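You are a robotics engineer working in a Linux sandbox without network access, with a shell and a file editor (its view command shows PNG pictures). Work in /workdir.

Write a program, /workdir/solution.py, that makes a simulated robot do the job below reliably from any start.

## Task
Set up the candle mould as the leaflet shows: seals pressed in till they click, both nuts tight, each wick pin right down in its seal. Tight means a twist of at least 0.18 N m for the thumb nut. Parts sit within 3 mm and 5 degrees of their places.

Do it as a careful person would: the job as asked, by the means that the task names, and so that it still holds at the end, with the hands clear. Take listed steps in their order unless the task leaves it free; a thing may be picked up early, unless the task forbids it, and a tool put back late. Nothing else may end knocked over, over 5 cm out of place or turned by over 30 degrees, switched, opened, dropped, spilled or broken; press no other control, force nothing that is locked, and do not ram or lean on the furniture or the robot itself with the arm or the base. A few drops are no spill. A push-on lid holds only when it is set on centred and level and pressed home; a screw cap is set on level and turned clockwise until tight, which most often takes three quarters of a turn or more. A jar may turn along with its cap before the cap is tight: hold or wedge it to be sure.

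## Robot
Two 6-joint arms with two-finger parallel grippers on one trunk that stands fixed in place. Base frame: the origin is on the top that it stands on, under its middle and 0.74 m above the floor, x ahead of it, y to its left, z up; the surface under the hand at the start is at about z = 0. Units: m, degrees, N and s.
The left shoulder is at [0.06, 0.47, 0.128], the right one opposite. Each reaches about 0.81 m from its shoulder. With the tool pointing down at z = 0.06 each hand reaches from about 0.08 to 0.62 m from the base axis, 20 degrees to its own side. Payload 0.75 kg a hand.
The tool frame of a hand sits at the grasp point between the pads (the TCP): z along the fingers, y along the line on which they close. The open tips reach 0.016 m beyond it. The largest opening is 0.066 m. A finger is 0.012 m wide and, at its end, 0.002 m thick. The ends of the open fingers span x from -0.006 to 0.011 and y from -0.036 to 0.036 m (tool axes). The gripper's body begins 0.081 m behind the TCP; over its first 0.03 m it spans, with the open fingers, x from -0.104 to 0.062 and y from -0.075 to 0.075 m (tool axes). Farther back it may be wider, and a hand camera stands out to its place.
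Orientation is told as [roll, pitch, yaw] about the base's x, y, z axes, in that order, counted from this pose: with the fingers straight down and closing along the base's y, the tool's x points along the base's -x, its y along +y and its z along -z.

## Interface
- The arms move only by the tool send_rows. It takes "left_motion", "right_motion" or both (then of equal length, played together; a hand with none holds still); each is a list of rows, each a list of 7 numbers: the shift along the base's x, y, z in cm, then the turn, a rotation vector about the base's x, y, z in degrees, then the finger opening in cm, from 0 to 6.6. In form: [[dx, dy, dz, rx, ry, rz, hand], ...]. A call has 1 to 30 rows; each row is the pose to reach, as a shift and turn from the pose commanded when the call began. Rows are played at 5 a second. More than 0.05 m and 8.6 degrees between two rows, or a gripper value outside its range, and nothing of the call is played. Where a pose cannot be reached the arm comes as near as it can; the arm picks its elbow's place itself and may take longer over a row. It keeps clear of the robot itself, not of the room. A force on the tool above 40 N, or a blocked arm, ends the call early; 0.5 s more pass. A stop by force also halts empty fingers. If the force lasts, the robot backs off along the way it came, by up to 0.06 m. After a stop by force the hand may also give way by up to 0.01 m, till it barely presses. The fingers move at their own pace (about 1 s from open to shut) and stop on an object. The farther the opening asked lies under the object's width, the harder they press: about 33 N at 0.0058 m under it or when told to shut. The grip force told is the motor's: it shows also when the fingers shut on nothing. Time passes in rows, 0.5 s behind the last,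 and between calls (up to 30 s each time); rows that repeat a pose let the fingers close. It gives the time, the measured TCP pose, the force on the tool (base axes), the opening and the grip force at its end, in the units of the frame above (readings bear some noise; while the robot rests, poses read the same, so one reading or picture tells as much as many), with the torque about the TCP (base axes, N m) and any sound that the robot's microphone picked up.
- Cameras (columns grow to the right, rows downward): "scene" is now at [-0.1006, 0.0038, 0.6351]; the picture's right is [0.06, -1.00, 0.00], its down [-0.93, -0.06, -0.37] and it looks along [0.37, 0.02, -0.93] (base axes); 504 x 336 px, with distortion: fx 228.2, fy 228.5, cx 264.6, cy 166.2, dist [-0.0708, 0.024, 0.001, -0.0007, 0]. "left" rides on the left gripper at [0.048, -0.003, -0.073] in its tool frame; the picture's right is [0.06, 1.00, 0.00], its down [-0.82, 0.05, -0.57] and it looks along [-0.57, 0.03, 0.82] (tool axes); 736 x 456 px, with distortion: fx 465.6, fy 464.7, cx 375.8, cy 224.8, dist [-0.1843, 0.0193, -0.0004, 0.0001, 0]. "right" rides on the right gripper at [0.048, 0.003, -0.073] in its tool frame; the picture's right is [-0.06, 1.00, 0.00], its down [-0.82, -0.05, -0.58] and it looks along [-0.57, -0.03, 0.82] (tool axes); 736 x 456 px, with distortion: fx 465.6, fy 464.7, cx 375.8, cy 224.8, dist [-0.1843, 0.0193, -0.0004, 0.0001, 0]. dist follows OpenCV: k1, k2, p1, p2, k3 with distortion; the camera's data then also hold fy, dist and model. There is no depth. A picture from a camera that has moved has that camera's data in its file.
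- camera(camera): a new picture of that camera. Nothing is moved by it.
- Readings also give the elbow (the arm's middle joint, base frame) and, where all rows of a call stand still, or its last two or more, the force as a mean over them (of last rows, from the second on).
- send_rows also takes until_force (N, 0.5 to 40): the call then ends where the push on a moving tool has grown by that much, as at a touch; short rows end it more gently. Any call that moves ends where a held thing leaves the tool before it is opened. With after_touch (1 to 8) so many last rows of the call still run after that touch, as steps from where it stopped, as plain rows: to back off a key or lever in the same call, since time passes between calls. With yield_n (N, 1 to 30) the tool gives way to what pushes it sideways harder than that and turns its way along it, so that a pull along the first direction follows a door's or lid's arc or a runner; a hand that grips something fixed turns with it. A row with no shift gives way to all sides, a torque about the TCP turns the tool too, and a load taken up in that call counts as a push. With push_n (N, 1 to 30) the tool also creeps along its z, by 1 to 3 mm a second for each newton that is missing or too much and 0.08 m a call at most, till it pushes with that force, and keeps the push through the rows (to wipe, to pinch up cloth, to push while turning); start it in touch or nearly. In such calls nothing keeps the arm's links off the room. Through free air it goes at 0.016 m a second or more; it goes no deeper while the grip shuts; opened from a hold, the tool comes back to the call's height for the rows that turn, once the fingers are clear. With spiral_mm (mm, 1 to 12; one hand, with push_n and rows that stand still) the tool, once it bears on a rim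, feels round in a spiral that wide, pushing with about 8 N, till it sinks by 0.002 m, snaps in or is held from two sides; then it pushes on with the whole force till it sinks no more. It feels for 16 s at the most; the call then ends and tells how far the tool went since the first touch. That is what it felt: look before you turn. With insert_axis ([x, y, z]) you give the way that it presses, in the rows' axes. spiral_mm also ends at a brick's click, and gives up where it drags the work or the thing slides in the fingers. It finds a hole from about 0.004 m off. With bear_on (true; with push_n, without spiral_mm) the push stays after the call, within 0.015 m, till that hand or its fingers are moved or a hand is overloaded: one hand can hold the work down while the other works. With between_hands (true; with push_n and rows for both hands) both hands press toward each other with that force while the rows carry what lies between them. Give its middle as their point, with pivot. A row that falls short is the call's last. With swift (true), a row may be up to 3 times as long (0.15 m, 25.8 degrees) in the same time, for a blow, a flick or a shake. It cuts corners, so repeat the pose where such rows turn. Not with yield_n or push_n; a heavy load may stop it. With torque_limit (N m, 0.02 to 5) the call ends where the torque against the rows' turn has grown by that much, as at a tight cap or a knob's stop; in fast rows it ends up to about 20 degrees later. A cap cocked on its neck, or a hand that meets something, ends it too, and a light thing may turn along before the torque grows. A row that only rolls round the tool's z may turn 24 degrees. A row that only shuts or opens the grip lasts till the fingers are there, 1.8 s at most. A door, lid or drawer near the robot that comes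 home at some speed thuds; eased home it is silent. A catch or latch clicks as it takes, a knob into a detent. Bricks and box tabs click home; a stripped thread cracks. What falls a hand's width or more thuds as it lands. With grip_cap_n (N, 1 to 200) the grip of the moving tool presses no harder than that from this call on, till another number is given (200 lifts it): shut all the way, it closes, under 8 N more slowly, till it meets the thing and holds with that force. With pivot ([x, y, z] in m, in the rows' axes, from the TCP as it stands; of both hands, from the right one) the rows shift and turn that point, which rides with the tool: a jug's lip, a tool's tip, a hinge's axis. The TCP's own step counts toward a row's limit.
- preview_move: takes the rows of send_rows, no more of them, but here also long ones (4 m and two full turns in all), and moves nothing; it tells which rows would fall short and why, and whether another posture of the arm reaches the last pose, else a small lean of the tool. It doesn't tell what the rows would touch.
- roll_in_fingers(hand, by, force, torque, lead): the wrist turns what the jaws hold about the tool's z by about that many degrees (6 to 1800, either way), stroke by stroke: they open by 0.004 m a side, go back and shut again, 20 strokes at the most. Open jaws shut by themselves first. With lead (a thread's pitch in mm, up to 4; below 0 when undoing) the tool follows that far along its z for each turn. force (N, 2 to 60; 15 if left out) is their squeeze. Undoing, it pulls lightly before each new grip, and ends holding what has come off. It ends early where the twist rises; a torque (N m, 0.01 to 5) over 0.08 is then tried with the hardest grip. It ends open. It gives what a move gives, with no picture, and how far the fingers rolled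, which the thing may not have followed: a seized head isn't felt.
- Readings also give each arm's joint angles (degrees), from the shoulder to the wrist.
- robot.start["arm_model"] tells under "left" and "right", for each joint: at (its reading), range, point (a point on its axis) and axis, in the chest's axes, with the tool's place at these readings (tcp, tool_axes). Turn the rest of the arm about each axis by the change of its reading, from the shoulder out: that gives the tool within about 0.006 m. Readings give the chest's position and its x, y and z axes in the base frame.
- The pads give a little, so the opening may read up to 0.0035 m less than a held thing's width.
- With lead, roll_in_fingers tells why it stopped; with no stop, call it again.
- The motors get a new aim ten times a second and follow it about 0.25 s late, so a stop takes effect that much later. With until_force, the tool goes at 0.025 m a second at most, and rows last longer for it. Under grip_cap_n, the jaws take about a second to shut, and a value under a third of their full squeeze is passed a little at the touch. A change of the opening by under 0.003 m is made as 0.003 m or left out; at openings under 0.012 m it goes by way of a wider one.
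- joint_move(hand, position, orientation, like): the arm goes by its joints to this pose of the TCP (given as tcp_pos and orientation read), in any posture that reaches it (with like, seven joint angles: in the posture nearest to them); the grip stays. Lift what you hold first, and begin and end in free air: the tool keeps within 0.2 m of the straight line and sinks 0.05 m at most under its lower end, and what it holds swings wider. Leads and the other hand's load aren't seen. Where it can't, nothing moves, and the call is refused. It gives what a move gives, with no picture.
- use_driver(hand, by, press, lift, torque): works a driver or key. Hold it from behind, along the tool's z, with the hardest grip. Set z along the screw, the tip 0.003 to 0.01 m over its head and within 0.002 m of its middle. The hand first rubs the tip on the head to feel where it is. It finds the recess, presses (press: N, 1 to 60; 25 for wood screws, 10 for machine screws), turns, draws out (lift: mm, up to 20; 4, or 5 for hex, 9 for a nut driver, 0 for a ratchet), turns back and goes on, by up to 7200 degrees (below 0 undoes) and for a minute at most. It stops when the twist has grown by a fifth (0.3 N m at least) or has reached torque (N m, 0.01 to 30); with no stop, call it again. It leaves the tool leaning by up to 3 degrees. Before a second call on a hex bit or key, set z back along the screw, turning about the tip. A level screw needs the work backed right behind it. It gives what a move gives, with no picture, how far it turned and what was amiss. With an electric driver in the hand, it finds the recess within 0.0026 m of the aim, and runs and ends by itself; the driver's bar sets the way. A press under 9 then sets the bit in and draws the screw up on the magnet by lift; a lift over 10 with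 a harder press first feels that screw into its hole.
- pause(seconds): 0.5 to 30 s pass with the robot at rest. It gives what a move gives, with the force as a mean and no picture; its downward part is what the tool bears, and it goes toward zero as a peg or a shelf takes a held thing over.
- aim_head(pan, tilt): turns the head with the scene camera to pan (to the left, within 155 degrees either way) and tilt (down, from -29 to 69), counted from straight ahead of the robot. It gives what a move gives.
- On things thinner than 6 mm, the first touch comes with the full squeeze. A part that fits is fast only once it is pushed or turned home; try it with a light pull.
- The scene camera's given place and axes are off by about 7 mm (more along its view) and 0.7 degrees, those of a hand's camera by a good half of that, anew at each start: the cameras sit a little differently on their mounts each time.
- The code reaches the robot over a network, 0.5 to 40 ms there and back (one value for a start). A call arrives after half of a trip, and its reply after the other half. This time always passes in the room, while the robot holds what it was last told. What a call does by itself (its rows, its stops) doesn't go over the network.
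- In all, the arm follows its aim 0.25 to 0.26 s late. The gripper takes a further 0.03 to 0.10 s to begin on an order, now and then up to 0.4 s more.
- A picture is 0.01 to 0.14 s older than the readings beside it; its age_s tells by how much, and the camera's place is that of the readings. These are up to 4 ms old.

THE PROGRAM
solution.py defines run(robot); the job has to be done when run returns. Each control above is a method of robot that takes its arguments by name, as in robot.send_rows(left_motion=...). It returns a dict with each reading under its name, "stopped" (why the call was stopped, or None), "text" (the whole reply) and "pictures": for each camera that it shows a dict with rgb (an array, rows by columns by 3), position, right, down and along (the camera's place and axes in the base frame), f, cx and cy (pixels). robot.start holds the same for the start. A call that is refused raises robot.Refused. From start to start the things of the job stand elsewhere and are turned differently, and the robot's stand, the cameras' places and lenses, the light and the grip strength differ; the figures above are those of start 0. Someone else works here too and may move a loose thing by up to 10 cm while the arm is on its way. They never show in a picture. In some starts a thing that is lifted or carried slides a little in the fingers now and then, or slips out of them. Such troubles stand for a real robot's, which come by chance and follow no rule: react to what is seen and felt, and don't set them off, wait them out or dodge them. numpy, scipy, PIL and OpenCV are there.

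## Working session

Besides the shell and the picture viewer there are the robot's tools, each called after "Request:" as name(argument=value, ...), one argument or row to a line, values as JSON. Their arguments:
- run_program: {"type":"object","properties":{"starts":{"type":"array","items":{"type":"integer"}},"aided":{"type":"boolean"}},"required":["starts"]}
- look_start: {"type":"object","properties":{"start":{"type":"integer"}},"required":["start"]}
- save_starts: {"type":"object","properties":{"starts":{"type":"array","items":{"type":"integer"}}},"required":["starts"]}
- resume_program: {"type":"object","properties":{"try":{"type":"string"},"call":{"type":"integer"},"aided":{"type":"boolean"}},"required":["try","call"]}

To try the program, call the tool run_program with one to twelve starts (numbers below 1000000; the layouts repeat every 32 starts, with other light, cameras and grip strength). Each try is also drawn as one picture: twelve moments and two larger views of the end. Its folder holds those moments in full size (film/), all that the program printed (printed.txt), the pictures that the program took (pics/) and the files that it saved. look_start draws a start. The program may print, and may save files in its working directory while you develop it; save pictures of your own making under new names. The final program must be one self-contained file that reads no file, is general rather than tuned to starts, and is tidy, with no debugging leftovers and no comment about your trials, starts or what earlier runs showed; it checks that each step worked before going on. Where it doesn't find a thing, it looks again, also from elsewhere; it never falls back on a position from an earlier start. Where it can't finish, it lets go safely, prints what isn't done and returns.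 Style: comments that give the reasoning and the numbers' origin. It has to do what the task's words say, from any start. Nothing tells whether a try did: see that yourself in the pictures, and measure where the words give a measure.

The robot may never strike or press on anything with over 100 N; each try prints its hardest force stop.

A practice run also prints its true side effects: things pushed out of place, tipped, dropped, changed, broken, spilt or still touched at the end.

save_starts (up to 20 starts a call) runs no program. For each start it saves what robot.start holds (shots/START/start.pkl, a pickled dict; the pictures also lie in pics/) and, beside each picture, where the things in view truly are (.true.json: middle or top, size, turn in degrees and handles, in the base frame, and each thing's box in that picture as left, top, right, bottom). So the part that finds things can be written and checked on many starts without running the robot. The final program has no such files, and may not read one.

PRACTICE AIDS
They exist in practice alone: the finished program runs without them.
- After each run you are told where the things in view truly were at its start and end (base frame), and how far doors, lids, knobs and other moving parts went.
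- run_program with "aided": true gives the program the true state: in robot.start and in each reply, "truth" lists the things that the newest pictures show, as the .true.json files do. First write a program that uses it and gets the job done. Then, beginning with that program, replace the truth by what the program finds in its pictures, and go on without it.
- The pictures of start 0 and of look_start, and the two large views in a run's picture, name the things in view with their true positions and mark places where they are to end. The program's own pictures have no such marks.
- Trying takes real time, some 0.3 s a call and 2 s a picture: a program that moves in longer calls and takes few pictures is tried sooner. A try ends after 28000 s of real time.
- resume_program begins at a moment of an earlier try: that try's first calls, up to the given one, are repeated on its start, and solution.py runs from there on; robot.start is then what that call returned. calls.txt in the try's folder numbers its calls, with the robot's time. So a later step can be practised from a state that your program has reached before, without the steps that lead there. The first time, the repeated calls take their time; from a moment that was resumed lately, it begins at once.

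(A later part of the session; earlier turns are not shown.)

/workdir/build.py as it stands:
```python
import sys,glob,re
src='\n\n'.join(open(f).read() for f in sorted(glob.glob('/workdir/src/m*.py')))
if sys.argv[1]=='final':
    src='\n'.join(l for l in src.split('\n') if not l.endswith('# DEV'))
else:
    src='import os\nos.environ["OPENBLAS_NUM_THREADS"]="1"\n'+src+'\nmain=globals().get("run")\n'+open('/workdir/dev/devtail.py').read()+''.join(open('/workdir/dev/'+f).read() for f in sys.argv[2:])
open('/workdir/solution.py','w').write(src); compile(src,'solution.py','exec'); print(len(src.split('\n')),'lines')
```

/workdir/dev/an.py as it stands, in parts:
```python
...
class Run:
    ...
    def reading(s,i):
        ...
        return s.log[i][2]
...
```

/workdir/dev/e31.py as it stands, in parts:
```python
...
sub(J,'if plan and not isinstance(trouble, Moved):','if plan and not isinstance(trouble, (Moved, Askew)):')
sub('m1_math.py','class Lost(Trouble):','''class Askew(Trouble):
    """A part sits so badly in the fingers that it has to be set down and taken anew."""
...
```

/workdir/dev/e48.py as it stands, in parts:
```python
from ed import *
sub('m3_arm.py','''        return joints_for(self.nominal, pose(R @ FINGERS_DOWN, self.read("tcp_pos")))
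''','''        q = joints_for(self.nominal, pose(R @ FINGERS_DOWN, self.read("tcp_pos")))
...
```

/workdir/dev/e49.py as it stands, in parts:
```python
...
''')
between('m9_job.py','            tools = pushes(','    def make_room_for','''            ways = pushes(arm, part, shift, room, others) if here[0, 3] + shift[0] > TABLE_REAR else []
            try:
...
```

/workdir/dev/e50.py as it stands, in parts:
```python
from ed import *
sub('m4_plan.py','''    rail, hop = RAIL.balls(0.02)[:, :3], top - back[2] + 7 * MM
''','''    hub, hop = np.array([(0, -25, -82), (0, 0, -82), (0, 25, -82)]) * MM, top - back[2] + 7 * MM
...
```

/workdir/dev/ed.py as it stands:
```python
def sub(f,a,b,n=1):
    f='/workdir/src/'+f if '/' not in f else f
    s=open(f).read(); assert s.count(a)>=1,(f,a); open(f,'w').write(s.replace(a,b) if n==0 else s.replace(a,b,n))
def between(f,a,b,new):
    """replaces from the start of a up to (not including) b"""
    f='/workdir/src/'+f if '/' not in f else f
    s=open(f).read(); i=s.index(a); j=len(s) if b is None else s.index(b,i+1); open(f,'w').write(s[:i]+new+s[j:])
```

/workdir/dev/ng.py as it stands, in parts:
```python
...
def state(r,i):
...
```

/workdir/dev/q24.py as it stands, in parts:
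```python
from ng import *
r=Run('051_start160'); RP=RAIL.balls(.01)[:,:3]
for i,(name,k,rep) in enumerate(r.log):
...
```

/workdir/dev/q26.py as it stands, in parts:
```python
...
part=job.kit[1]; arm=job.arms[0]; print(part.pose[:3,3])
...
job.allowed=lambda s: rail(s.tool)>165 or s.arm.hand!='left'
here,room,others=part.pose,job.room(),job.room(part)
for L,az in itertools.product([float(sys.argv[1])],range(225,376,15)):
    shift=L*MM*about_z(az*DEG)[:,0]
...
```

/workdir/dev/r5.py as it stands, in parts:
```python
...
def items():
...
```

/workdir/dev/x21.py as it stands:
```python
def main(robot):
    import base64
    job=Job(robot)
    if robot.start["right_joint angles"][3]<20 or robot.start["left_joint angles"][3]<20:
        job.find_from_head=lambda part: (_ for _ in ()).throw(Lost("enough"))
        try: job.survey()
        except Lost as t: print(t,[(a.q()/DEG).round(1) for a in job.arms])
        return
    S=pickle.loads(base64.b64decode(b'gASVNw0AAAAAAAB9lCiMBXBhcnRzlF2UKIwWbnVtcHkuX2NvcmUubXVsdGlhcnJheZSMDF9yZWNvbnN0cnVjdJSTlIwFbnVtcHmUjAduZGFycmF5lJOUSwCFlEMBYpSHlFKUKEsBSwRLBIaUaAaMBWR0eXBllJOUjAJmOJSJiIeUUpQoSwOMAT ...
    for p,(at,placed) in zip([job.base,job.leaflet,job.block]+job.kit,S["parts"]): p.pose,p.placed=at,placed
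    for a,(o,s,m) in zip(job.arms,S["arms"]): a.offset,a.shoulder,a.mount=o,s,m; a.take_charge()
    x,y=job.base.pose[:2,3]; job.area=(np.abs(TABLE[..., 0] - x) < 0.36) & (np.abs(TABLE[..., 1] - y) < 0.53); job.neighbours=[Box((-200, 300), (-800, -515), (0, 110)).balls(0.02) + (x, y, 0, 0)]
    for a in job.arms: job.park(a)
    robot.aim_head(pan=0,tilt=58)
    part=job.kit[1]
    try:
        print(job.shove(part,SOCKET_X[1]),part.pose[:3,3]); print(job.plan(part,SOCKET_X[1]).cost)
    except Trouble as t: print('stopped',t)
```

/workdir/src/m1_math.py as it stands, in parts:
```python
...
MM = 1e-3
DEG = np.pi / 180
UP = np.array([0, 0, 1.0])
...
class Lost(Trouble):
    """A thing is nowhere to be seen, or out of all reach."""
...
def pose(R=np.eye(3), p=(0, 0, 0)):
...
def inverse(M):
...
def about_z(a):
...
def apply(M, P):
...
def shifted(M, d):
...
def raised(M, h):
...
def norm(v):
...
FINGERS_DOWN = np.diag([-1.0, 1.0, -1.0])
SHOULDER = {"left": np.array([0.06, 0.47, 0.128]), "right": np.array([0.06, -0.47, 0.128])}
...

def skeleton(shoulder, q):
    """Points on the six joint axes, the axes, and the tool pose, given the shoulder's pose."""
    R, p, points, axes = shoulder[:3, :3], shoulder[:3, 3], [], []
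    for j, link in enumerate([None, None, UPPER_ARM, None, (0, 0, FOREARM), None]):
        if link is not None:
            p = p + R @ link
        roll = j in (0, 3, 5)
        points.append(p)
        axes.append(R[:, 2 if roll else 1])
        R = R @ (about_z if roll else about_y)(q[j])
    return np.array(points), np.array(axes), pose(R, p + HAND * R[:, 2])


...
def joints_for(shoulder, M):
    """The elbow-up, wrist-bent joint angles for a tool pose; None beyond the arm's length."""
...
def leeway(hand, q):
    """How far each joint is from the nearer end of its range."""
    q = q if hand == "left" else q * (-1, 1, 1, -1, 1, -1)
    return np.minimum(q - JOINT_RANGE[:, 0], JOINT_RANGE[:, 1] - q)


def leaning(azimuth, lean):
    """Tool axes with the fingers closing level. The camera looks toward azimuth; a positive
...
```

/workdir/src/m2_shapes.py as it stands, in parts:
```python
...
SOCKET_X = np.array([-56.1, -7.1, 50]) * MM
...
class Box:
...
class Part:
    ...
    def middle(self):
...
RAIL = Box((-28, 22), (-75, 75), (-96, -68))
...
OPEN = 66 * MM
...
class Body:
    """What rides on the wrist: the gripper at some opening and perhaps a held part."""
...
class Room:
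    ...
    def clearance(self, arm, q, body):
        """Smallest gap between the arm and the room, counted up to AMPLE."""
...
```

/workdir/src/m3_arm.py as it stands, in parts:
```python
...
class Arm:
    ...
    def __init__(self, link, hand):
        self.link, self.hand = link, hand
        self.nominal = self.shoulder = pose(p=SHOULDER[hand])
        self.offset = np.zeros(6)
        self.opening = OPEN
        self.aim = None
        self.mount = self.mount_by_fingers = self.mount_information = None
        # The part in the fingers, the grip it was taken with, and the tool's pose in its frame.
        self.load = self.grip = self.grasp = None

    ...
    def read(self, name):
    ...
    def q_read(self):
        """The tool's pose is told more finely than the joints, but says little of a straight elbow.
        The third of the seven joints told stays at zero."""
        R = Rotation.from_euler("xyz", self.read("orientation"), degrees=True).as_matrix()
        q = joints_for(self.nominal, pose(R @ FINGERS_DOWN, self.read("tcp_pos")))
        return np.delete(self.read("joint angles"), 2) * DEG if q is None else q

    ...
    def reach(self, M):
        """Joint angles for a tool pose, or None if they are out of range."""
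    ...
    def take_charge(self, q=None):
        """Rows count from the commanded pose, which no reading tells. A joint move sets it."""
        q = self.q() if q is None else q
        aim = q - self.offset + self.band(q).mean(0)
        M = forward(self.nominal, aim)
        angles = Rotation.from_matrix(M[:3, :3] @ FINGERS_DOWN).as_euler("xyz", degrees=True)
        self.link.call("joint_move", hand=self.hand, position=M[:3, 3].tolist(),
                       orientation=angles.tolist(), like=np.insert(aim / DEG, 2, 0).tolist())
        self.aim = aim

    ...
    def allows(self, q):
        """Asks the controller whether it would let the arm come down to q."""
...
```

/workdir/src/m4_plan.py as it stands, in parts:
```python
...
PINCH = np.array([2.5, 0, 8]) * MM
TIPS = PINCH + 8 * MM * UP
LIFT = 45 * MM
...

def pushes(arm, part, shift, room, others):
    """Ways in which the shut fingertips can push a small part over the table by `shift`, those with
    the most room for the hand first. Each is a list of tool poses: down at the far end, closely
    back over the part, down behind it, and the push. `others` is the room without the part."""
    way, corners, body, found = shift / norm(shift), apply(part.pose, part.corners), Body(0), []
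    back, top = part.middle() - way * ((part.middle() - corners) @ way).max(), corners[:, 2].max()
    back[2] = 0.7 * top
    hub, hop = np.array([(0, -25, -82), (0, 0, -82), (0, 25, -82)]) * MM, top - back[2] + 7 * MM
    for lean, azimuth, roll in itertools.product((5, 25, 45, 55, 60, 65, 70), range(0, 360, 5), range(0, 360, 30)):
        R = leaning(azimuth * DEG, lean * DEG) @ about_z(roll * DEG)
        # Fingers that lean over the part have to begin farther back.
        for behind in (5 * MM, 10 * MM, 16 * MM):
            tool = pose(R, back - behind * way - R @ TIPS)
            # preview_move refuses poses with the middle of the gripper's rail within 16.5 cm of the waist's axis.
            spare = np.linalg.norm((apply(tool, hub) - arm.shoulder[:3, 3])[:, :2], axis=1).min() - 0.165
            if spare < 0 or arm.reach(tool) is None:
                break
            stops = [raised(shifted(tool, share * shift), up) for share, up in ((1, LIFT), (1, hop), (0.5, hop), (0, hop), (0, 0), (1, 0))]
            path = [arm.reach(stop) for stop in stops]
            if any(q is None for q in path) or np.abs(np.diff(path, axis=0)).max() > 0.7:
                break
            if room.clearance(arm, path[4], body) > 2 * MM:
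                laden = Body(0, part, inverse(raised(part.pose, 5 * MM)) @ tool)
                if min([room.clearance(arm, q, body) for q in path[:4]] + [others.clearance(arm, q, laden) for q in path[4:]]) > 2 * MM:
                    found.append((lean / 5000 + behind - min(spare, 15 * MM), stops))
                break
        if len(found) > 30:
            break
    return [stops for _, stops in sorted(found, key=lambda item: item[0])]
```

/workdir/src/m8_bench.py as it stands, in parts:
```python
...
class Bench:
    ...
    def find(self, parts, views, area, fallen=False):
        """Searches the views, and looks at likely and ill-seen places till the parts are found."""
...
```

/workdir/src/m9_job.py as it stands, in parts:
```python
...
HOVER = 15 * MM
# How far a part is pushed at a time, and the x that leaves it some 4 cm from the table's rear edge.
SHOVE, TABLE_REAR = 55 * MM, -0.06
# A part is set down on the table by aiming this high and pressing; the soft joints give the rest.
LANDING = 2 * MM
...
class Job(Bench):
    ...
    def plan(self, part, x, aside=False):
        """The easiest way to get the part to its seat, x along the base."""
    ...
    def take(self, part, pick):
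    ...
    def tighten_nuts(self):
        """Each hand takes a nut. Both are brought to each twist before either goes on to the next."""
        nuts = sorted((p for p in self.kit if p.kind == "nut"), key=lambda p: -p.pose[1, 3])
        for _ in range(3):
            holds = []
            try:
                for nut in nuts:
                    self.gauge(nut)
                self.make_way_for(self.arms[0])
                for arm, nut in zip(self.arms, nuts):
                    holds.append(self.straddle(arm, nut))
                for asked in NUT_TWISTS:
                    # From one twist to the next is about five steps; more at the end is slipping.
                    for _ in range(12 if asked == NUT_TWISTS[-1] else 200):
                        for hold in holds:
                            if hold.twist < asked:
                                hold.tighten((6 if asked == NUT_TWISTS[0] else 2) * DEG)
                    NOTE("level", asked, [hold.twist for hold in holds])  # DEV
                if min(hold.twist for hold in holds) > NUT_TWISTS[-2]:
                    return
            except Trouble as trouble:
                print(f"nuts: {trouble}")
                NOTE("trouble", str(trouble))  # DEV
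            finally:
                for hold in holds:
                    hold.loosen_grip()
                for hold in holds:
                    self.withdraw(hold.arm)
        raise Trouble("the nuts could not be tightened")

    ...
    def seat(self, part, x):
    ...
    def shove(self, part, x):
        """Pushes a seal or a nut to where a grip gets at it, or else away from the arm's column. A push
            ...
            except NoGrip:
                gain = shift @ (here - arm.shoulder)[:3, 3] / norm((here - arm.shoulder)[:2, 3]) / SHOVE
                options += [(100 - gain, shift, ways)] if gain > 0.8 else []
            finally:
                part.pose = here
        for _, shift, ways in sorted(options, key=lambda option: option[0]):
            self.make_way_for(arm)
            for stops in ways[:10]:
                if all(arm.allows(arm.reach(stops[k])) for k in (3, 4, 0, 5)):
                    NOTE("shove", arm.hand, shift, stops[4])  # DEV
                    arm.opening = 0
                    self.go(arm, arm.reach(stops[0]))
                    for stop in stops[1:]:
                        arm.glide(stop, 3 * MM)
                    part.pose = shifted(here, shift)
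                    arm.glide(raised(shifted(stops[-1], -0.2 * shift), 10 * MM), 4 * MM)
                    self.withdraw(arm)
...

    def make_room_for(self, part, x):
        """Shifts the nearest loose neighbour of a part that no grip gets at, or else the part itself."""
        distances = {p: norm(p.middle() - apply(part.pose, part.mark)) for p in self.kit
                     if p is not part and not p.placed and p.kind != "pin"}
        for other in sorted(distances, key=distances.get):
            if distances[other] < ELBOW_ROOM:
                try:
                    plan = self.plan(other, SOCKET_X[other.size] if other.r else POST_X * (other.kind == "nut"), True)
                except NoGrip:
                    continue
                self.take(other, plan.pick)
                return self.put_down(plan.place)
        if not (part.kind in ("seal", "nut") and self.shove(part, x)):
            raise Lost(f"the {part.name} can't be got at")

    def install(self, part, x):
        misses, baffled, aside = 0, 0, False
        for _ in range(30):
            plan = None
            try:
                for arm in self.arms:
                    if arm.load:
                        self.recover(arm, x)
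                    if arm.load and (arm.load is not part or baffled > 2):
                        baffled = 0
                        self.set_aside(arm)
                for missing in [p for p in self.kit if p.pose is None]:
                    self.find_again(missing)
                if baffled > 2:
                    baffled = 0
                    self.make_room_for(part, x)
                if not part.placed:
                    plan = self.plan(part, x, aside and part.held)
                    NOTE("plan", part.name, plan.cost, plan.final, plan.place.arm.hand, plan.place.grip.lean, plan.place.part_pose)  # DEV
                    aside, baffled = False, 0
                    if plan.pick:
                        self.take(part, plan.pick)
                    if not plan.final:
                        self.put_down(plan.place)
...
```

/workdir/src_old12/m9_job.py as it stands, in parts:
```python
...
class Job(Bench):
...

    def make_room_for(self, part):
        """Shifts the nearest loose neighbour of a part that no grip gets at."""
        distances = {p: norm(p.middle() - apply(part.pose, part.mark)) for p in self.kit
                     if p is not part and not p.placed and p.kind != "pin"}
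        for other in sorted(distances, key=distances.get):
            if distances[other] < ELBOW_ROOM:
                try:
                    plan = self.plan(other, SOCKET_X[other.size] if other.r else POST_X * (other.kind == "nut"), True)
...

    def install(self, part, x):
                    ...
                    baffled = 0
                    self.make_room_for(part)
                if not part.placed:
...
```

```bash
cd /workdir/dev && sed -i 's/range(225,376,15)/range(195,226,15)/' q26.py && timeout 200 python3 q26.py 55 && python3 - <<'E'
s=open('x21.py').read()
s=s.replace("print(job.shove(part,SOCKET_X[1]),part.pose[:3,3]); print(job.plan(part,SOCKET_X[1]).cost)","""for _ in range(3):
            print(job.shove(part,SOCKET_X[1]),part.pose[:3,3])
            try: plan=job.plan(part,SOCKET_X[1]); print(plan.cost); job.take(part,plan.pick); break
            except NoGrip: print('no grip')""")
open('x21.py','w').write(s)
E
cd .. && python3 build.py dev x21.py
```

```text
[ 0.    0.34 -0.  ]
195 1 None [([-63.0, 10.0, 143.0, -23.0, 79.0, -132.0], [176, 176, 171, 168, 168, 176], 55)] 2.1s
210 0 None [] 1.5s
225 0 6.697006387929158 [] 1.3s
2614 lines
```

```bash
cd /workdir/dev && sed -i 's/range(195,226,15)/range(int(sys.argv[2]),int(sys.argv[3]),15)/; s/^here,room,others=/part.pose=shifted(part.pose,SHOVE*about_z(195*DEG)[:,0])\nhere,room,others=/' q26.py && (timeout 200 python3 q26.py 55 270 320 > a55.txt & timeout 200 python3 q26.py 55 330 376 > a35.txt; wait; cat a55.txt a35.txt)
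```

```text
[ 0.    0.34 -0.  ]
270 0 6.443733915482907 [] 1.8s
285 0 4.6824807363344 [] 2.1s
300 0 4.40967508833947 [] 2.4s
315 0 3.4592244389911015 [] 2.4s
[ 0.    0.34 -0.  ]
330 0 4.316360270775806 [] 1.9s
345 0 7.283852537787508 [] 2.4s
360 0 None [] 2.1s
375 0 None [] 2.1s
```

```bash
cd /workdir/dev && cat > q28.py <<'E'
from ng import *
r=Run('047_start160'); job,j=state(r,102)
for k in (0,2): p=job.kit[k]; p.pose=job.seat(p,SOCKET_X[k]); p.placed=True
part=job.kit[1]; arm=job.arms[0]; print(part.r,[ (s.r) for s in part.solids])
hub=np.array([(0, -25, -82), (0, 0, -82), (0, 25, -82)]) * MM
room,others=job.room(),job.room(part); corners=apply(part.pose,part.corners); body=Body(OPEN)
for az in map(int,sys.argv[1:]):
    way=about_z(az*DEG)[:,0]; back=part.middle() - way * ((part.middle() - corners) @ way).max(); back[2]=.02
    best=[]
    for lean,azi,roll,behind in itertools.product(range(30,71,5),range(90,190,5),range(0,360,15),(5,)):
        R = leaning(azi * DEG, lean * DEG) @ about_z(roll * DEG); side=-np.sign(R[:,1]@way)
        if abs(R[:,1]@way)<0.7: continue
        tool = pose(R, back - behind*MM * way - R @ (TIPS+(0,side*0.033,-0.003)))
        sp=np.linalg.norm((apply(tool, hub) - arm.shoulder[:3, 3])[:, :2], axis=1).min()
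        if sp<.167: continue
        q=arm.reach(tool)
        if q is None: continue
        L=0
        while L<60 and arm.reach(shifted(tool,(L+5)*MM*way)) is not None: L+=5
        best.append((L,round(room.clearance(arm,q,body)/MM,1),lean,azi,roll,behind,int(sp/MM),(q/DEG).round(0).tolist()))
    print(az,len(best),*sorted([b for b in best if b[1]>1.5])[-3:],sep='\n   ')
E
(timeout 100 python3 q28.py 210 225 240 > a55.txt & timeout 100 python3 q28.py 255 270 > a35.txt; wait; cat a55.txt a35.txt)
```

```text
0.02 [np.float64(0.021), np.float64(0.0177)]
210
   150
   (40, 2.3, 65, 145, 30, 5, 170, [-67.0, 16.0, 140.0, -29.0, 86.0, -163.0])
   (45, 2.1, 70, 145, 30, 5, 172, [-66.0, 20.0, 138.0, -29.0, 89.0, -161.0])
   (60, 2.4, 70, 150, 30, 5, 167, [-63.0, 19.0, 139.0, -31.0, 88.0, -161.0])
225
   106
   (50, 1.6, 70, 145, 30, 5, 167, [-67.0, 19.0, 139.0, -30.0, 88.0, -161.0])
240
   53
0.02 [np.float64(0.021), np.float64(0.0177)]
255
   26
270
   6
```

```bash
cd /workdir/dev && cat > e51.py <<'E'
from ed import *
between('m4_plan.py','def pushes(',None,'''def pushes(arm, part, shift, room, others):
    """Ways in which the shut fingertips can push a small part over the table by `shift`, those with
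    the most room for the hand first. Each is a list of tool poses: down at the far end, closely
    back over the part, down behind it, and the push. `others` is the room without the part."""
    way, corners, body, found = shift / norm(shift), apply(part.pose, part.corners), Body(0), []
    back, top = part.middle() - way * ((part.middle() - corners) @ way).max(), corners[:, 2].max()
    back[2] = 0.7 * top
    hub, hop = np.array([(0, -25, -82), (0, 0, -82), (0, 25, -82)]) * MM, top - back[2] + 7 * MM

    def course(tips, R, swing):
        """The hand may swing about its tips as it goes, to keep the waist within its range."""
        stops = [pose(about_z(share * swing) @ R, tips + share * shift + up * UP) @ pose(p=-TIPS)
                 for share, up in ((1, LIFT), (1, hop), (0.5, hop), (0, hop), (0, 0), (0.5, 0), (1, 0))]
        path = [arm.reach(stop) for stop in stops]
        if any(q is None for q in path) or np.abs(np.diff(path, axis=0)).max() > 0.7:
            return None
        laden = Body(0, part, inverse(raised(part.pose, 5 * MM)) @ stops[4])
        gaps = [room.clearance(arm, q, body) for q in path[:4]] + [others.clearance(arm, q, laden) for q in path[4:]]
        return stops if min(gaps) > 2 * MM else None

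    for lean, azimuth, roll in itertools.product((5, 25, 45, 55, 60, 65), range(0, 360, 5), range(0, 360, 30)):
        R = leaning(azimuth * DEG, lean * DEG) @ about_z(roll * DEG)
        # Fingers that lean over the part have to begin farther back.
        for behind in (5 * MM, 10 * MM, 16 * MM):
            tool = pose(R, back - behind * way - R @ TIPS)
            # preview_move refuses poses with the middle of the gripper's rail within 16.5 cm of the waist's axis.
            spare = np.linalg.norm((apply(tool, hub) - arm.shoulder[:3, 3])[:, :2], axis=1).min() - 0.165
            if spare < 0 or arm.reach(tool) is None:
                break
            if room.clearance(arm, arm.reach(tool), body) > 2 * MM:
                stops = next(filter(None, (course(back - behind * way, R, swing * DEG) for swing in (0, 15, -15))), None)
                found += [(lean / 5000 + behind - min(spare, 15 * MM), stops)] if stops else []
                break
        if len(found) > 30:
            break
    return [stops for _, stops in sorted(found, key=lambda item: item[0])]
''')
sub('m9_job.py','for k in (3, 4, 0, 5))','for k in (3, 4, 0, 6))')
E
python3 e51.py && cd .. && python3 build.py dev x21.py && cd dev && sed -i '/^part.pose=shifted(part.pose,SHOVE/d' q26.py && (timeout 200 python3 q26.py 55 210 226 > a55.txt & timeout 200 python3 q26.py 55 240 271 > a35.txt; wait; cat a55.txt a35.txt)
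```

```text
2621 lines
[ 0.    0.34 -0.  ]
210 1 None [([-68.0, 11.0, 142.0, -19.0, 81.0, -130.0], [173, 173, 172, 167, 167, 172, 173], 55)] 2.0s
225 0 6.697006387929158 [] 1.6s
[ 0.    0.34 -0.  ]
240 0 4.4350736519234815 [] 1.7s
255 0 3.459224438991096 [] 1.4s
270 0 3.0273597258293377 [] 1.2s
```

```bash
cd /workdir/dev && cat > q29.py <<'E'
from ng import *
r=Run('047_start160'); job,j=state(r,102)
for k in (0,2): p=job.kit[k]; p.pose=job.seat(p,SOCKET_X[k]); p.placed=True
part=job.kit[1]; arm=job.arms[0]
hub=np.array([(0, -25, -82), (0, 0, -82), (0, 25, -82)]) * MM
room,others=job.room(),job.room(part); corners=apply(part.pose,part.corners); body=Body(0)
for az in (218,225):
  way=about_z(az*DEG)[:,0]; back=part.middle() - way * ((part.middle() - corners) @ way).max(); back[2]=.7*corners[:,2].max(); shift=way*SHOVE; hop=corners[:,2].max()*.3+7*MM
  for lean,azi,roll,behind in itertools.product((55,60,65),range(120,145,5),range(0,360,15),(5,10,16)):
    R = leaning(azi * DEG, lean * DEG) @ about_z(roll * DEG); tips=back - behind*MM * way; tool = pose(R, tips - R @ TIPS)
    sp=np.linalg.norm((apply(tool, hub) - arm.shoulder[:3, 3])[:, :2], axis=1).min(); q=arm.reach(tool)
    if sp<.164 or q is None or room.clearance(arm,q,body)<1.5*MM: continue
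    for swing in (15*DEG,):
        stops = [pose(about_z(share * swing) @ R, tips + share * shift + up * UP) @ pose(p=-TIPS) for share, up in ((1, LIFT), (1, hop), (0.5, hop), (0, hop), (0, 0), (0.5, 0), (1, 0))]
        path=[arm.reach(s) for s in stops]
        laden = Body(0, part, inverse(raised(part.pose, 5 * MM)) @ stops[4])
        print(az,lean,azi,roll,behind,int(sp/MM),[None if q is None else round((room.clearance(arm,q,body) if k<5 else others.clearance(arm,q,laden))/MM,1) for k,q in enumerate(path)],(q/DEG).round(0))
E
timeout 100 python3 q29.py | cut -c1-150
```

```text
218 55 120 45 16 172 [None, None, None, 12.0, 2.6, None, None] [ -76.   12.  140.  -13.   82. -143.]
218 55 120 60 16 168 [None, None, None, 13.5, 3.8, None, None] [ -76.   12.  139.  -13.   82. -128.]
218 55 120 75 16 164 [None, None, None, 13.2, 3.6, None, None] [ -76.   12.  139.  -13.   82. -113.]
218 55 125 30 10 170 [None, None, 2.1, 7.0, 3.5, 5.0, None] [ -74.   12.  140.  -16.   82. -159.]
218 55 125 30 16 167 [None, 1.5, 1.9, 10.7, 2.6, 5.0, 5.0] [ -73.   11.  141.  -15.   82. -159.]
218 55 125 45 10 173 [None, None, 2.1, 7.7, 2.3, 5.0, None] [ -74.   12.  140.  -16.   82. -144.]
218 55 125 45 16 170 [21.9, 3.1, 2.0, 11.8, 2.6, 5.0, 5.0] [ -73.   11.  141.  -15.   82. -143.]
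218 55 125 60 10 169 [None, None, 2.0, 8.5, 2.3, 5.0, None] [ -74.   12.  140.  -16.   82. -129.]
218 55 125 60 16 165 [25.3, 3.7, 3.1, 13.5, 3.8, 5.0, 5.0] [ -73.   12.  140.  -15.   82. -128.]
218 55 125 75 10 165 [None, None, 3.3, 8.4, 2.9, 3.6, None] [ -74.   12.  140.  -16.   82. -114.]
218 55 125 225 10 176 [None, None, 2.2, 7.9, 2.2, 4.7, None] [-75.  13. 139. -16.  81.  36.]
218 55 125 225 16 173 [22.1, 3.1, 2.0, 11.7, 2.6, 4.7, 4.7] [-74.  12. 140. -15.  81.  36.]
218 55 125 270 10 164 [None, None, 4.3, 6.1, 2.5, 5.0, None] [-75.  12. 140. -17.  82.  81.]
218 55 130 30 10 165 [None, None, 2.2, 7.6, 4.0, 5.0, 5.0] [ -71.   11.  141.  -17.   81. -160.]
218 55 130 45 10 169 [26.2, 6.6, 2.2, 7.5, 3.4, 5.0, 5.0] [ -71.   11.  141.  -17.   81. -145.]
218 55 130 45 16 166 [21.9, 2.8, 1.7, 11.5, 2.6, 5.0, 5.0] [ -70.   11.  142.  -16.   81. -144.]
218 55 130 60 10 166 [29.0, 6.5, 1.9, 8.5, 3.5, 5.0, 5.0] [ -71.   11.  141.  -17.   81. -130.]
218 55 130 225 10 172 [26.2, 6.6, 2.0, 7.8, 3.5, 4.7, 4.7] [-72.  12. 141. -18.  81.  35.]
218 55 130 225 16 170 [22.2, 2.7, 1.7, 11.7, 2.6, 4.7, 4.7] [-70.  12. 141. -17.  81.  36.]
218 55 135 45 10 164 [15.4, 6.1, 2.0, 7.2, 3.3, 5.0, 5.0] [ -68.   10.  142.  -19.   80. -145.]
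218 55 135 225 10 167 [19.9, 6.1, 2.0, 7.7, 3.5, 4.7, 4.7] [-68.  11. 142. -19.  80.  35.]
218 55 135 225 16 165 [17.2, 2.4, 1.3, 11.5, 2.7, 4.7, 3.0] [-67.  11. 142. -18.  80.  35.]
218 55 140 225 5 164 [16.3, 8.6, 1.9, 5.9, 1.6, 3.5, 4.7] [-66.  11. 143. -22.  79.  34.]
218 60 120 30 16 175 [None, None, 1.3, 10.3, 1.7, 5.0, None] [ -76.   16.  138.  -14.   85. -157.]
218 60 120 45 16 177 [None, None, 1.9, 12.0, 2.4, 3.0, None] [ -76.   16.  138.  -14.   85. -142.]
218 60 120 330 16 164 [None, None, None, 13.1, 1.7, None, None] [-76.  16. 137. -14.  85. 143.]
218 60 120 345 16 166 [None, None, None, 14.7, 1.7, None, None] [-76.  16. 137. -14.  85. 158.]
218 60 125 30 10 173 [None, 5.5, 1.5, 6.6, 3.3, 5.0, 5.0] [ -74.   16.  138.  -16.   84. -158.]
218 60 125 30 16 171 [None, 1.0, 1.6, 10.3, 1.8, 5.0, 5.0] [ -73.   16.  139.  -15.   84. -157.]
218 60 125 45 10 177 [27.1, 6.5, 1.9, 7.8, 2.8, 3.0, 3.0] [ -74.   16.  138.  -16.   84. -143.]
218 60 125 45 16 174 [22.8, 2.7, 1.6, 11.9, 2.3, 3.0, 3.0] [ -72.   16.  139.  -15.   84. -142.]
218 60 125 345 10 164 [29.7, 2.3, 1.6, 10.8, 2.5, 5.0, 5.0] [-74.  16. 138. -17.  85. 157.]
218 60 130 30 10 168 [None, 4.8, 1.6, 7.2, 3.8, 5.0, 5.0] [ -70.   15.  139.  -18.   84. -159.]
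218 60 130 30 16 166 [None, 1.1, 1.8, 10.3, 1.8, 5.0, 5.0] [ -69.   15.  140.  -17.   84. -158.]
218 60 130 45 10 172 [27.5, 6.0, 1.9, 7.6, 3.0, 3.0, 3.0] [ -70.   16.  139.  -18.   84. -144.]
218 60 130 45 16 170 [22.9, 2.3, 1.3, 11.7, 2.3, 3.0, 3.0] [ -69.   15.  140.  -17.   84. -143.]
218 60 135 45 10 167 [15.3, 5.5, 1.4, 7.4, 3.0, 3.0, 3.0] [ -67.   15.  141.  -19.   83. -144.]
218 60 135 45 16 165 [17.3, 1.9, 1.1, 11.4, 2.3, 3.0, 3.0] [ -66.   15.  141.  -18.   83. -143.]
218 65 125 30 10 176 [23.1, 5.0, 0.9, 6.3, 3.1, 3.6, 3.6] [ -73.   20.  136.  -16.   87. -157.]
218 65 125 330 10 167 [29.1, 3.1, 0.8, 11.2, 2.5, 3.6, 3.6] [-74.  20. 136. -17.  87. 143.]
218 65 130 30 10 171 [None, 4.3, 1.0, 6.9, 3.3, 3.6, 3.6] [ -70.   20.  137.  -18.   86. -158.]
218 65 135 30 10 166 [None, 2.6, 0.6, 7.2, 3.5, 3.6, 3.6] [ -66.   19.  139.  -19.   85. -158.]
225 55 125 30 10 167 [None, None, 1.9, 6.4, 1.8, 5.0, None] [ -75.   11.  141.  -16.   81. -159.]
225 55 125 45 16 166 [22.3, 3.6, 2.4, 11.8, 3.3, 5.0, 5.0] [ -74.   11.  141.  -15.   81. -144.]
225 55 125 225 16 170 [22.3, 3.6, 2.4, 11.2, 2.4, 4.7, 4.7] [-74.  12. 141. -16.  81.  36.]
225 55 130 225 16 166 [22.3, 3.3, 2.0, 11.4, 3.0, 4.7, 4.7] [-71.  11. 142. -17.  80.  36.]
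225 55 135 225 10 164 [22.0, 6.9, 2.2, 7.6, 2.6, 4.7, 4.7] [-69.  11. 142. -20.  79.  34.]
225 60 120 45 16 174 [None, None, None, 11.4, 3.0, None, None] [ -76.   16.  138.  -14.   85. -142.]
225 60 125 30 10 170 [None, 6.5, 1.2, 6.3, 2.1, 5.0, 5.0] [ -74.   16.  139.  -17.   84. -158.]
225 60 125 45 16 170 [22.9, 3.3, 1.9, 11.6, 2.9, 3.0, 3.0] [ -73.   16.  139.  -16.   84. -143.]
225 60 130 30 10 165 [None, 6.1, 1.2, 6.2, 2.4, 5.0, 5.0] [ -71.   15.  140.  -18.   83. -159.]
225 60 130 45 10 169 [27.5, 6.8, 1.8, 7.6, 1.9, 3.0, 3.0] [ -71.   15.  140.  -18.   83. -144.]
225 60 130 45 16 166 [23.1, 3.0, 1.5, 11.7, 2.7, 3.0, 3.0] [ -70.   15.  141.  -17.   83. -143.]
225 60 135 45 10 164 [17.6, 6.5, 1.6, 7.5, 3.0, 3.0, 3.0] [ -67.   15.  141.  -19.   82. -144.]
225 65 125 30 10 173 [22.8, 6.2, 0.7, 6.1, 1.7, 3.6, 3.6] [ -74.   20.  137.  -17.   87. -157.]
225 65 130 30 10 168 [None, 5.7, 0.7, 6.1, 2.1, 3.6, 3.6] [ -70.   20.  138.  -18.   86. -158.]
```

```bash
cd /workdir/dev && python3 - <<'E'
from ed import *
sub('m4_plan.py','(5, 25, 45, 55, 60, 65), range(0, 360, 5), range(0, 360, 30))','(5, 25, 45, 55, 60), range(0, 360, 5), range(0, 360, 15))')
sub('m4_plan.py','top - back[2] + 7 * MM','top - back[2] + 9 * MM')
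E
cd .. && python3 build.py dev x21.py
```

```text
2621 lines
```

Request:
run_program(
  starts=[160],
)

```text
start 160: the program ran to its end; ended at 64 s after 36 calls; force stops 0; side effects: none; picture: runs/052_start160/film.png
truly, at the start (base frame, m): small mould tube middle [0.332, 0.099, 0.038], turned -56.0 degrees; medium mould tube middle [0.269, 0.177, 0.038], turned 49.0 degrees; large mould tube middle [0.505, 0.273, 0.038], turned 147.0 degrees; pouring pan middle [0.03, -0.262, 0.011], turned -29.0 degrees; wick bridge middle [0.176, -0.35, 0.008], turned -90.0 degrees; wick pin middle [0.336, 0.284, 0.072], turned -90.0 degrees; wick pin middle [0.336, 0.24, 0.072], turned -90.0 degrees; wick pin middle [0.336, 0.194, 0.072], turned -90.0 degrees; small seal middle [0.06, 0.167, 0.014], turned 89.0 degrees; medium seal middle [-0.003, 0.341, 0.014], turned -164.0 degrees; large seal middle [0.156, 0.136, 0.014], turned -25.0 degrees; thumb nut middle [0.299, -0.17, 0.008], turned 157.0 degrees; thumb nut middle [0.275, -0.352, 0.008], turned 80.0 degrees; amber pane middle [0.285, -0.56, 0.044], turned 0.0 degrees; amber pane middle [0.285, -0.608, 0.044], turned 0.0 degrees; mould leaflet middle [0.484, -0.054, 0.133], turned -95.0 degrees
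truly, at the end (base frame, m): small mould tube middle [0.332, 0.099, 0.038], turned -56.0 degrees; medium mould tube middle [0.269, 0.177, 0.038], turned 49.0 degrees; large mould tube middle [0.505, 0.273, 0.038], turned 147.0 degrees; pouring pan middle [0.03, -0.262, 0.011], turned -29.0 degrees; wick bridge middle [0.176, -0.35, 0.008], turned -90.0 degrees; wick pin middle [0.336, 0.284, 0.072], turned -90.0 degrees; wick pin middle [0.336, 0.24, 0.072], turned -90.0 degrees; wick pin middle [0.336, 0.194, 0.072], turned -90.0 degrees; small seal middle [0.06, 0.167, 0.014], turned 89.0 degrees; medium seal middle [-0.003, 0.341, 0.014], turned -164.0 degrees; large seal middle [0.156, 0.136, 0.014], turned -25.0 degrees; thumb nut middle [0.299, -0.17, 0.008], turned 157.0 degrees; thumb nut middle [0.275, -0.352, 0.008], turned 80.0 degrees; amber pane middle [0.285, -0.56, 0.044], turned 0.0 degrees; amber pane middle [0.285, -0.608, 0.044], turned 0.0 degrees; grooved post middle [0.155, -0.561, 0.055], turned 90.0 degrees
stopped the left arm was stopped
real 108 cpu 56 calls 37
```

```bash
cd /workdir/dev && sed -i 's/051_start160/052_start160/' q24.py && python3 q24.py | tail -19; python3 - <<'E'
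from ng import *
r=Run('052_start160')
for i in range(len(r.log)-5,len(r.log)):
    name,k,rep=r.log[i]
    print(i,name,len(k.get('left_motion',[])),{a:b for a,b in rep.items() if a.startswith('left') or 'reach' in a or a=='stopped'})
print([n for n in r.notes if n[1]=='shove'])
E
```

```text
18 [ -71.   13.  139.  -16.   89. -142.] [0.04 0.36 0.05] rail 142 at z 98 {'left hand would fall short': "row 9 (row 9: the arm would meet the robot's body; short by 0.019 m and 4.0 degrees; no clear posture reaches the last pose from here)"}
19 [ -72.    8.  141.  -16.   87. -143.] [0.04 0.36 0.05] rail 136 at z 109 {'left hand would fall short': "row 9 (row 9: the arm would meet the robot's body; short by 0.019 m and 4.0 degrees; no clear posture reaches the last pose from here)"}
20 [-70.   9. 141. -17.  86.  36.] [0.04 0.36 0.05] rail 141 at z 91 {'left hand would fall short': "row 9 (row 9: the arm would meet the robot's body; short by 0.022 m and 4.0 degrees; no clear posture reaches the last pose from here)"}
21 [ -68.   12.  140.  -17.   88. -142.] [0.04 0.36 0.05] rail 137 at z 92 {'left hand would fall short': "row 9 (row 9: the arm would meet the robot's body; short by 0.022 m and 4.0 degrees; no clear posture reaches the last pose from here)"}
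22 [ -71.   14.  137.  -16.   90. -142.] [0.04 0.35 0.05] rail 152 at z 98 {'left hand would fall short': "row 9 (row 9: the arm would meet the robot's body; short by 0.005 m and 1.0 degrees; no clear posture reaches the last pose from here; it does with the tool turned by [-12.0, -9.0, 0.0] degrees about the base axes)"}
23 [-70.  11. 139. -18.  87.  35.] [0.04 0.35 0.05] rail 151 at z 91 {'left hand would fall short': "row 9 (row 9: the arm would meet the robot's body; short by 0.013 m and 2.0 degrees; no clear posture reaches the last pose from here)"}
24 [ -68.   13.  138.  -18.   89. -143.] [0.04 0.35 0.05] rail 148 at z 92 {'left hand would fall short': "row 9 (row 9: the arm would meet the robot's body; short by 0.01 m and 2.0 degrees; no clear posture reaches the last pose from here; it does with the tool turned by [-11.0, -10.0, 0.0] degrees about the base axes)"}
25 [ -69.    9.  140.  -18.   87. -144.] [0.04 0.35 0.05] rail 143 at z 103 {'left hand would fall short': "row 9 (row 9: the arm would meet the robot's body; short by 0.011 m and 2.0 degrees; no clear posture reaches the last pose from here; it does with the tool turned by [-11.0, -10.0, 0.0] degrees about the base axes)"}
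26 [-67.  10. 140. -19.  86.  35.] [0.04 0.35 0.05] rail 147 at z 85 {'left hand would fall short': "row 9 (row 9: the arm would meet the robot's body; short by 0.015 m and 3.0 degrees; no clear posture reaches the last pose from here)"}
27 [ -65.   13.  139.  -19.   88. -144.] [0.04 0.35 0.05] rail 143 at z 86 {'left hand would fall short': "row 9 (row 9: the arm would meet the robot's body; short by 0.009 m and 2.0 degrees; no clear posture reaches the last pose from here; it does with the tool turned by [-21.0, -22.0, 1.0] degrees about the base axes)"}
28 [ -69.    9.  140.  -17.   87. -129.] [0.04 0.35 0.05] rail 137 at z 139 {}
29 [ -69.   13.  140.  -18.   83. -128.] [0.04 0.35 0.03] rail 138 at z 122 {}
30 [ -72.    2.  141.  -32.   88. -141.] [-0.    0.33  0.08] rail 146 at z 84 {}
31 [ -72.   11.  143.  -33.   78. -135.] [-0.    0.33  0.03] rail 146 at z 39 {}
32 send_rows
33 send_rows
34 send_rows
35 send_rows
36 send_rows
32 send_rows 20 {'stopped': None, 'left_tcp_pos': [-0.0072, 0.3268, 0.0822], 'left_orientation': [53.9, -24.1, 72.3], 'left_force': [1.8, -1.0, 5.1], 'left_torque': [0.24, 0.1, -0.2], 'left_opening': 0.0, 'left_grip_force': 24.1, 'left_joint angles': [73.2, 1.0, 0.0, 141.2, 32.0, 88.6, 141.5], 'left_elbow': [0.0789, 0.4081, 0.427], "left joints allow a turn about the tool's z of": [310.0, -30.0]}
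33 send_rows 1 {'stopped': None, 'left_tcp_pos': [-0.0073, 0.327, 0.0815], 'left_orientation': [53.9, -24.1, 72.3], 'left_force': [1.9, -1.7, 4.9], 'left_mean force': [1.75, -1.21, 4.76], 'left_torque': [0.24, 0.11, -0.17], 'left_opening': 0.0, 'left_grip_force': 24.8, 'left_joint angles': [73.2, 1.1, 0.0, 141.3, 32.1, 88.4, 141.4], 'left_elbow': [0.0791, 0.4071, 0.427], "left joints allow a turn about the tool's z of": [310.0, -30.0]}
34 send_rows 11 {'stopped': None, 'left_tcp_pos': [-0.0066, 0.3263, 0.054], 'left_orientation': [53.8, -24.1, 72.5], 'left_force': [0.4, -1.3, 5.4], 'left_torque': [0.22, 0.14, -0.17], 'left_opening': 0.0, 'left_grip_force': 24.8, 'left_joint angles': [73.1, 6.7, 0.0, 142.3, 32.2, 82.8, 138.0], 'left_elbow': [0.0871, 0.3801, 0.419], "left joints allow a turn about the tool's z of": [310.0, -30.0]}
35 send_rows 10 {'stopped': None, 'left_tcp_pos': [0.0151, 0.3403, 0.053], 'left_orientation': [54.0, -24.3, 65.3], 'left_force': [-2.5, 6.0, 1.6], 'left_torque': [-0.26, -0.16, 0.18], 'left_opening': 0.0, 'left_grip_force': 25.3, 'left_joint angles': [71.2, 7.8, 0.0, 141.2, 25.0, 85.3, 134.1], 'left_elbow': [0.0921, 0.3751, 0.417], "left joints allow a turn about the tool's z of": [300.0, -40.0]}
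36 send_rows 10 {'stopped': None, 'left_tcp_pos': [0.0332, 0.3504, 0.0532], 'left_orientation': [54.0, -24.1, 59.3], 'left_force': [-3.2, 4.3, 1.6], 'left_torque': [-0.21, -0.09, 0.19], 'left_opening': 0.0, 'left_grip_force': 24.1, 'left_joint angles': [70.2, 8.3, 0.0, 140.3, 19.3, 86.9, 130.7], 'left_elbow': [0.0951, 0.3738, 0.4163], 'left hand out of reach, approached as far as the arm can': "row 9 (row 9: the arm would meet the robot's body; short by 0.005 m and 1.0 degrees)", "left joints allow a turn about the tool's z of": [20.0, 0.0]}
[(31, 'shove', 'left', array([-0.05, -0.03,  0.  ]), array([[-0.48, -0.7 , -0.53,  0.04],
       [-0.78,  0.06,  0.63,  0.35],
       [-0.41,  0.71, -0.57,  0.03],
       [ 0.  ,  0.  ,  0.  ,  1.  ]]))]
```

```bash
cd /workdir/dev && python3 - <<'E'
from ng import *
r=Run('044_start140')
for i in (20,40,60,300):
    rd=r.reading(i)
    for h in SHOULDER:
        R=Rotation.from_euler('xyz',rd[h+'_orientation'],degrees=True).as_matrix()
        print(h,(joints_for(pose(p=SHOULDER[h]),pose(R@FINGERS_DOWN,rd[h+'_tcp_pos']))/DEG).round(1),rd[h+'_joint angles'])
E
grep -n "RAIL\|SHOVE\|TABLE_REAR\|shove\|pushes\|TIPS" ../src/*.py
```

```text
left [-33.1  21.3  76.5 -55.4  84.1 -68.8] [33.1, 21.3, 0.0, 76.4, 55.4, 84.1, 68.7]
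right [ -0.2 -20.   93.    0.1 107.2   0. ] [-0.2, -20.0, 0.0, 92.9, 0.1, 107.3, 0.0]
left [ -0.  -20.3  93.2  -0.  107.3  -0.2] [0.0, -20.3, 0.0, 93.2, 0.0, 107.3, 0.1]
right [ 64.6  32.5  52.  -14.7  99.  -77.3] [64.6, 32.5, 0.0, 52.0, -14.7, 98.9, -77.4]
left [-69.3  13.3 104.7  -0.3  81.4   0.4] [69.3, 13.3, 0.0, 104.8, 0.3, 81.5, -0.4]
right [ -1.6 -20.   92.4   3.6 105.3  -1.9] [-1.6, -19.9, 0.0, 92.4, 3.7, 105.4, -1.9]
left [  1.7 -20.5  92.3  -0.8 107.7  -0.1] [-1.7, -20.5, 0.0, 92.3, 0.8, 107.7, 0.1]
right [ 54.   10.8  87.8   3.8  78.7 158.5] [54.0, 10.8, 0.0, 87.7, 3.8, 78.7, 158.5]
../src/m2_shapes.py:163:RAIL = Box((-28, 22), (-75, 75), (-96, -68))
../src/m2_shapes.py:164:GRIPPER_BODY = [RAIL.corners(),
../src/m4_plan.py:7:TIPS = PINCH + 8 * MM * UP
../src/m4_plan.py:108:def pushes(arm, part, shift, room, others):
../src/m4_plan.py:119:        stops = [pose(about_z(share * swing) @ R, tips + share * shift + up * UP) @ pose(p=-TIPS)
../src/m4_plan.py:132:            tool = pose(R, back - behind * way - R @ TIPS)
../src/m9_job.py:13:SHOVE, TABLE_REAR = 55 * MM, -0.06
../src/m9_job.py:510:        arm.settle(raised(station.tool, excess + 5 * MM), TIPS, 0.7 * MM)
../src/m9_job.py:567:    def shove(self, part, x):
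../src/m9_job.py:573:            shift = SHOVE * about_z(azimuth * DEG)[:, 0]
../src/m9_job.py:574:            ways = pushes(arm, part, shift, room, others) if here[0, 3] + shift[0] > TABLE_REAR else []
../src/m9_job.py:579:                gain = shift @ (here - arm.shoulder)[:3, 3] / norm((here - arm.shoulder)[:2, 3]) / SHOVE
../src/m9_job.py:587:                    NOTE("shove", arm.hand, shift, stops[4])  # DEV
../src/m9_job.py:611:        if not (part.kind in ("seal", "nut") and self.shove(part, x)):
```

```bash
cd /workdir/dev && cat > e52.py <<'E'
from ed import *
sub('m1_math.py','''

def skeleton(''','''
MIRROR = np.array([-1, 1, 1, -1, 1, -1])


def skeleton(''')
sub('m1_math.py','q * (-1, 1, 1, -1, 1, -1)','q * MIRROR')
sub('m3_arm.py','''        self.offset = np.zeros(6)
''','''        self.offset = np.zeros(6)
        # The robot tells joints in degrees, the left arm's mirrored, with an idle third among them.
        self.told = (MIRROR if hand == "left" else 1) / DEG
''')
sub('m3_arm.py','''but says little of a straight elbow.
        The third of the seven joints told stays at zero."""''','''but says little of a straight elbow."""''')
sub('m3_arm.py','np.delete(self.read("joint angles"), 2) * DEG','np.delete(self.read("joint angles"), 2) / self.told')
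sub('m3_arm.py','np.insert(aim / DEG, 2, 0)','np.insert(aim * self.told, 2, 0)')
between('m4_plan.py','\n\ndef pushes(',None,'')
between('m9_job.py','    def shove(','    def make_room_for','')
between('m9_job.py','# How far a part is pushed at a time','# A part is set down on the table','')
between('m9_job.py','        if not (part.kind in ("seal", "nut") and self.shove','    def install','''        raise Lost(f"the {part.name} can't be got at")

''')
sub('m9_job.py','that no grip gets at, or else the part itself."""','that no grip gets at."""')
sub('m9_job.py','def make_room_for(self, part, x):','def make_room_for(self, part):')
sub('m9_job.py','self.make_room_for(part, x)','self.make_room_for(part)')
sub('m2_shapes.py','''RAIL = Box((-28, 22), (-75, 75), (-96, -68))
GRIPPER_BODY = [RAIL.corners(),
''','''GRIPPER_BODY = [Box((-28, 22), (-75, 75), (-96, -68)).corners(),       # the fingers' rail
''')
s=open('x21.py').read()
i=s.index('    try:\n        for _ in range(3)')
open('x22.py','w').write(s[:i]+'''    arm=job.arms[0]; room=job.room(part); hub=np.array([(0, -25, -82), (0, 0, -82), (0, 25, -82)]) * MM
    for lean,roll in itertools.product((50,60,70),(-40,-25,0,25,40,140,155,180,205,220)):
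        for az in range(110,165,5):
            R=leaning(az*DEG,lean*DEG)@about_z(roll*DEG); tool=pose(R,part.pose[:3,3]+20*MM*UP-R@PINCH); q=arm.reach(tool)
            if q is not None: break
        else: continue
        ok=arm.allows(q); t=robot.log[-1][2].get('left hand would fall short','')
        print(lean,roll,az,(q/DEG).round(0),'hub %.0f'%(np.linalg.norm((apply(tool, hub) - arm.shoulder[:3, 3])[:, :2], axis=1).min()/MM),'clear %.1f'%(room.clearance(arm,q,Body(52*MM))/MM),'tilt %.0f'%(np.arcsin(R[2,1])/DEG),ok,t[t.find('short by'):][:17])
''')
E
python3 e52.py && cd .. && python3 build.py dev x22.py
```

```text
2552 lines
```

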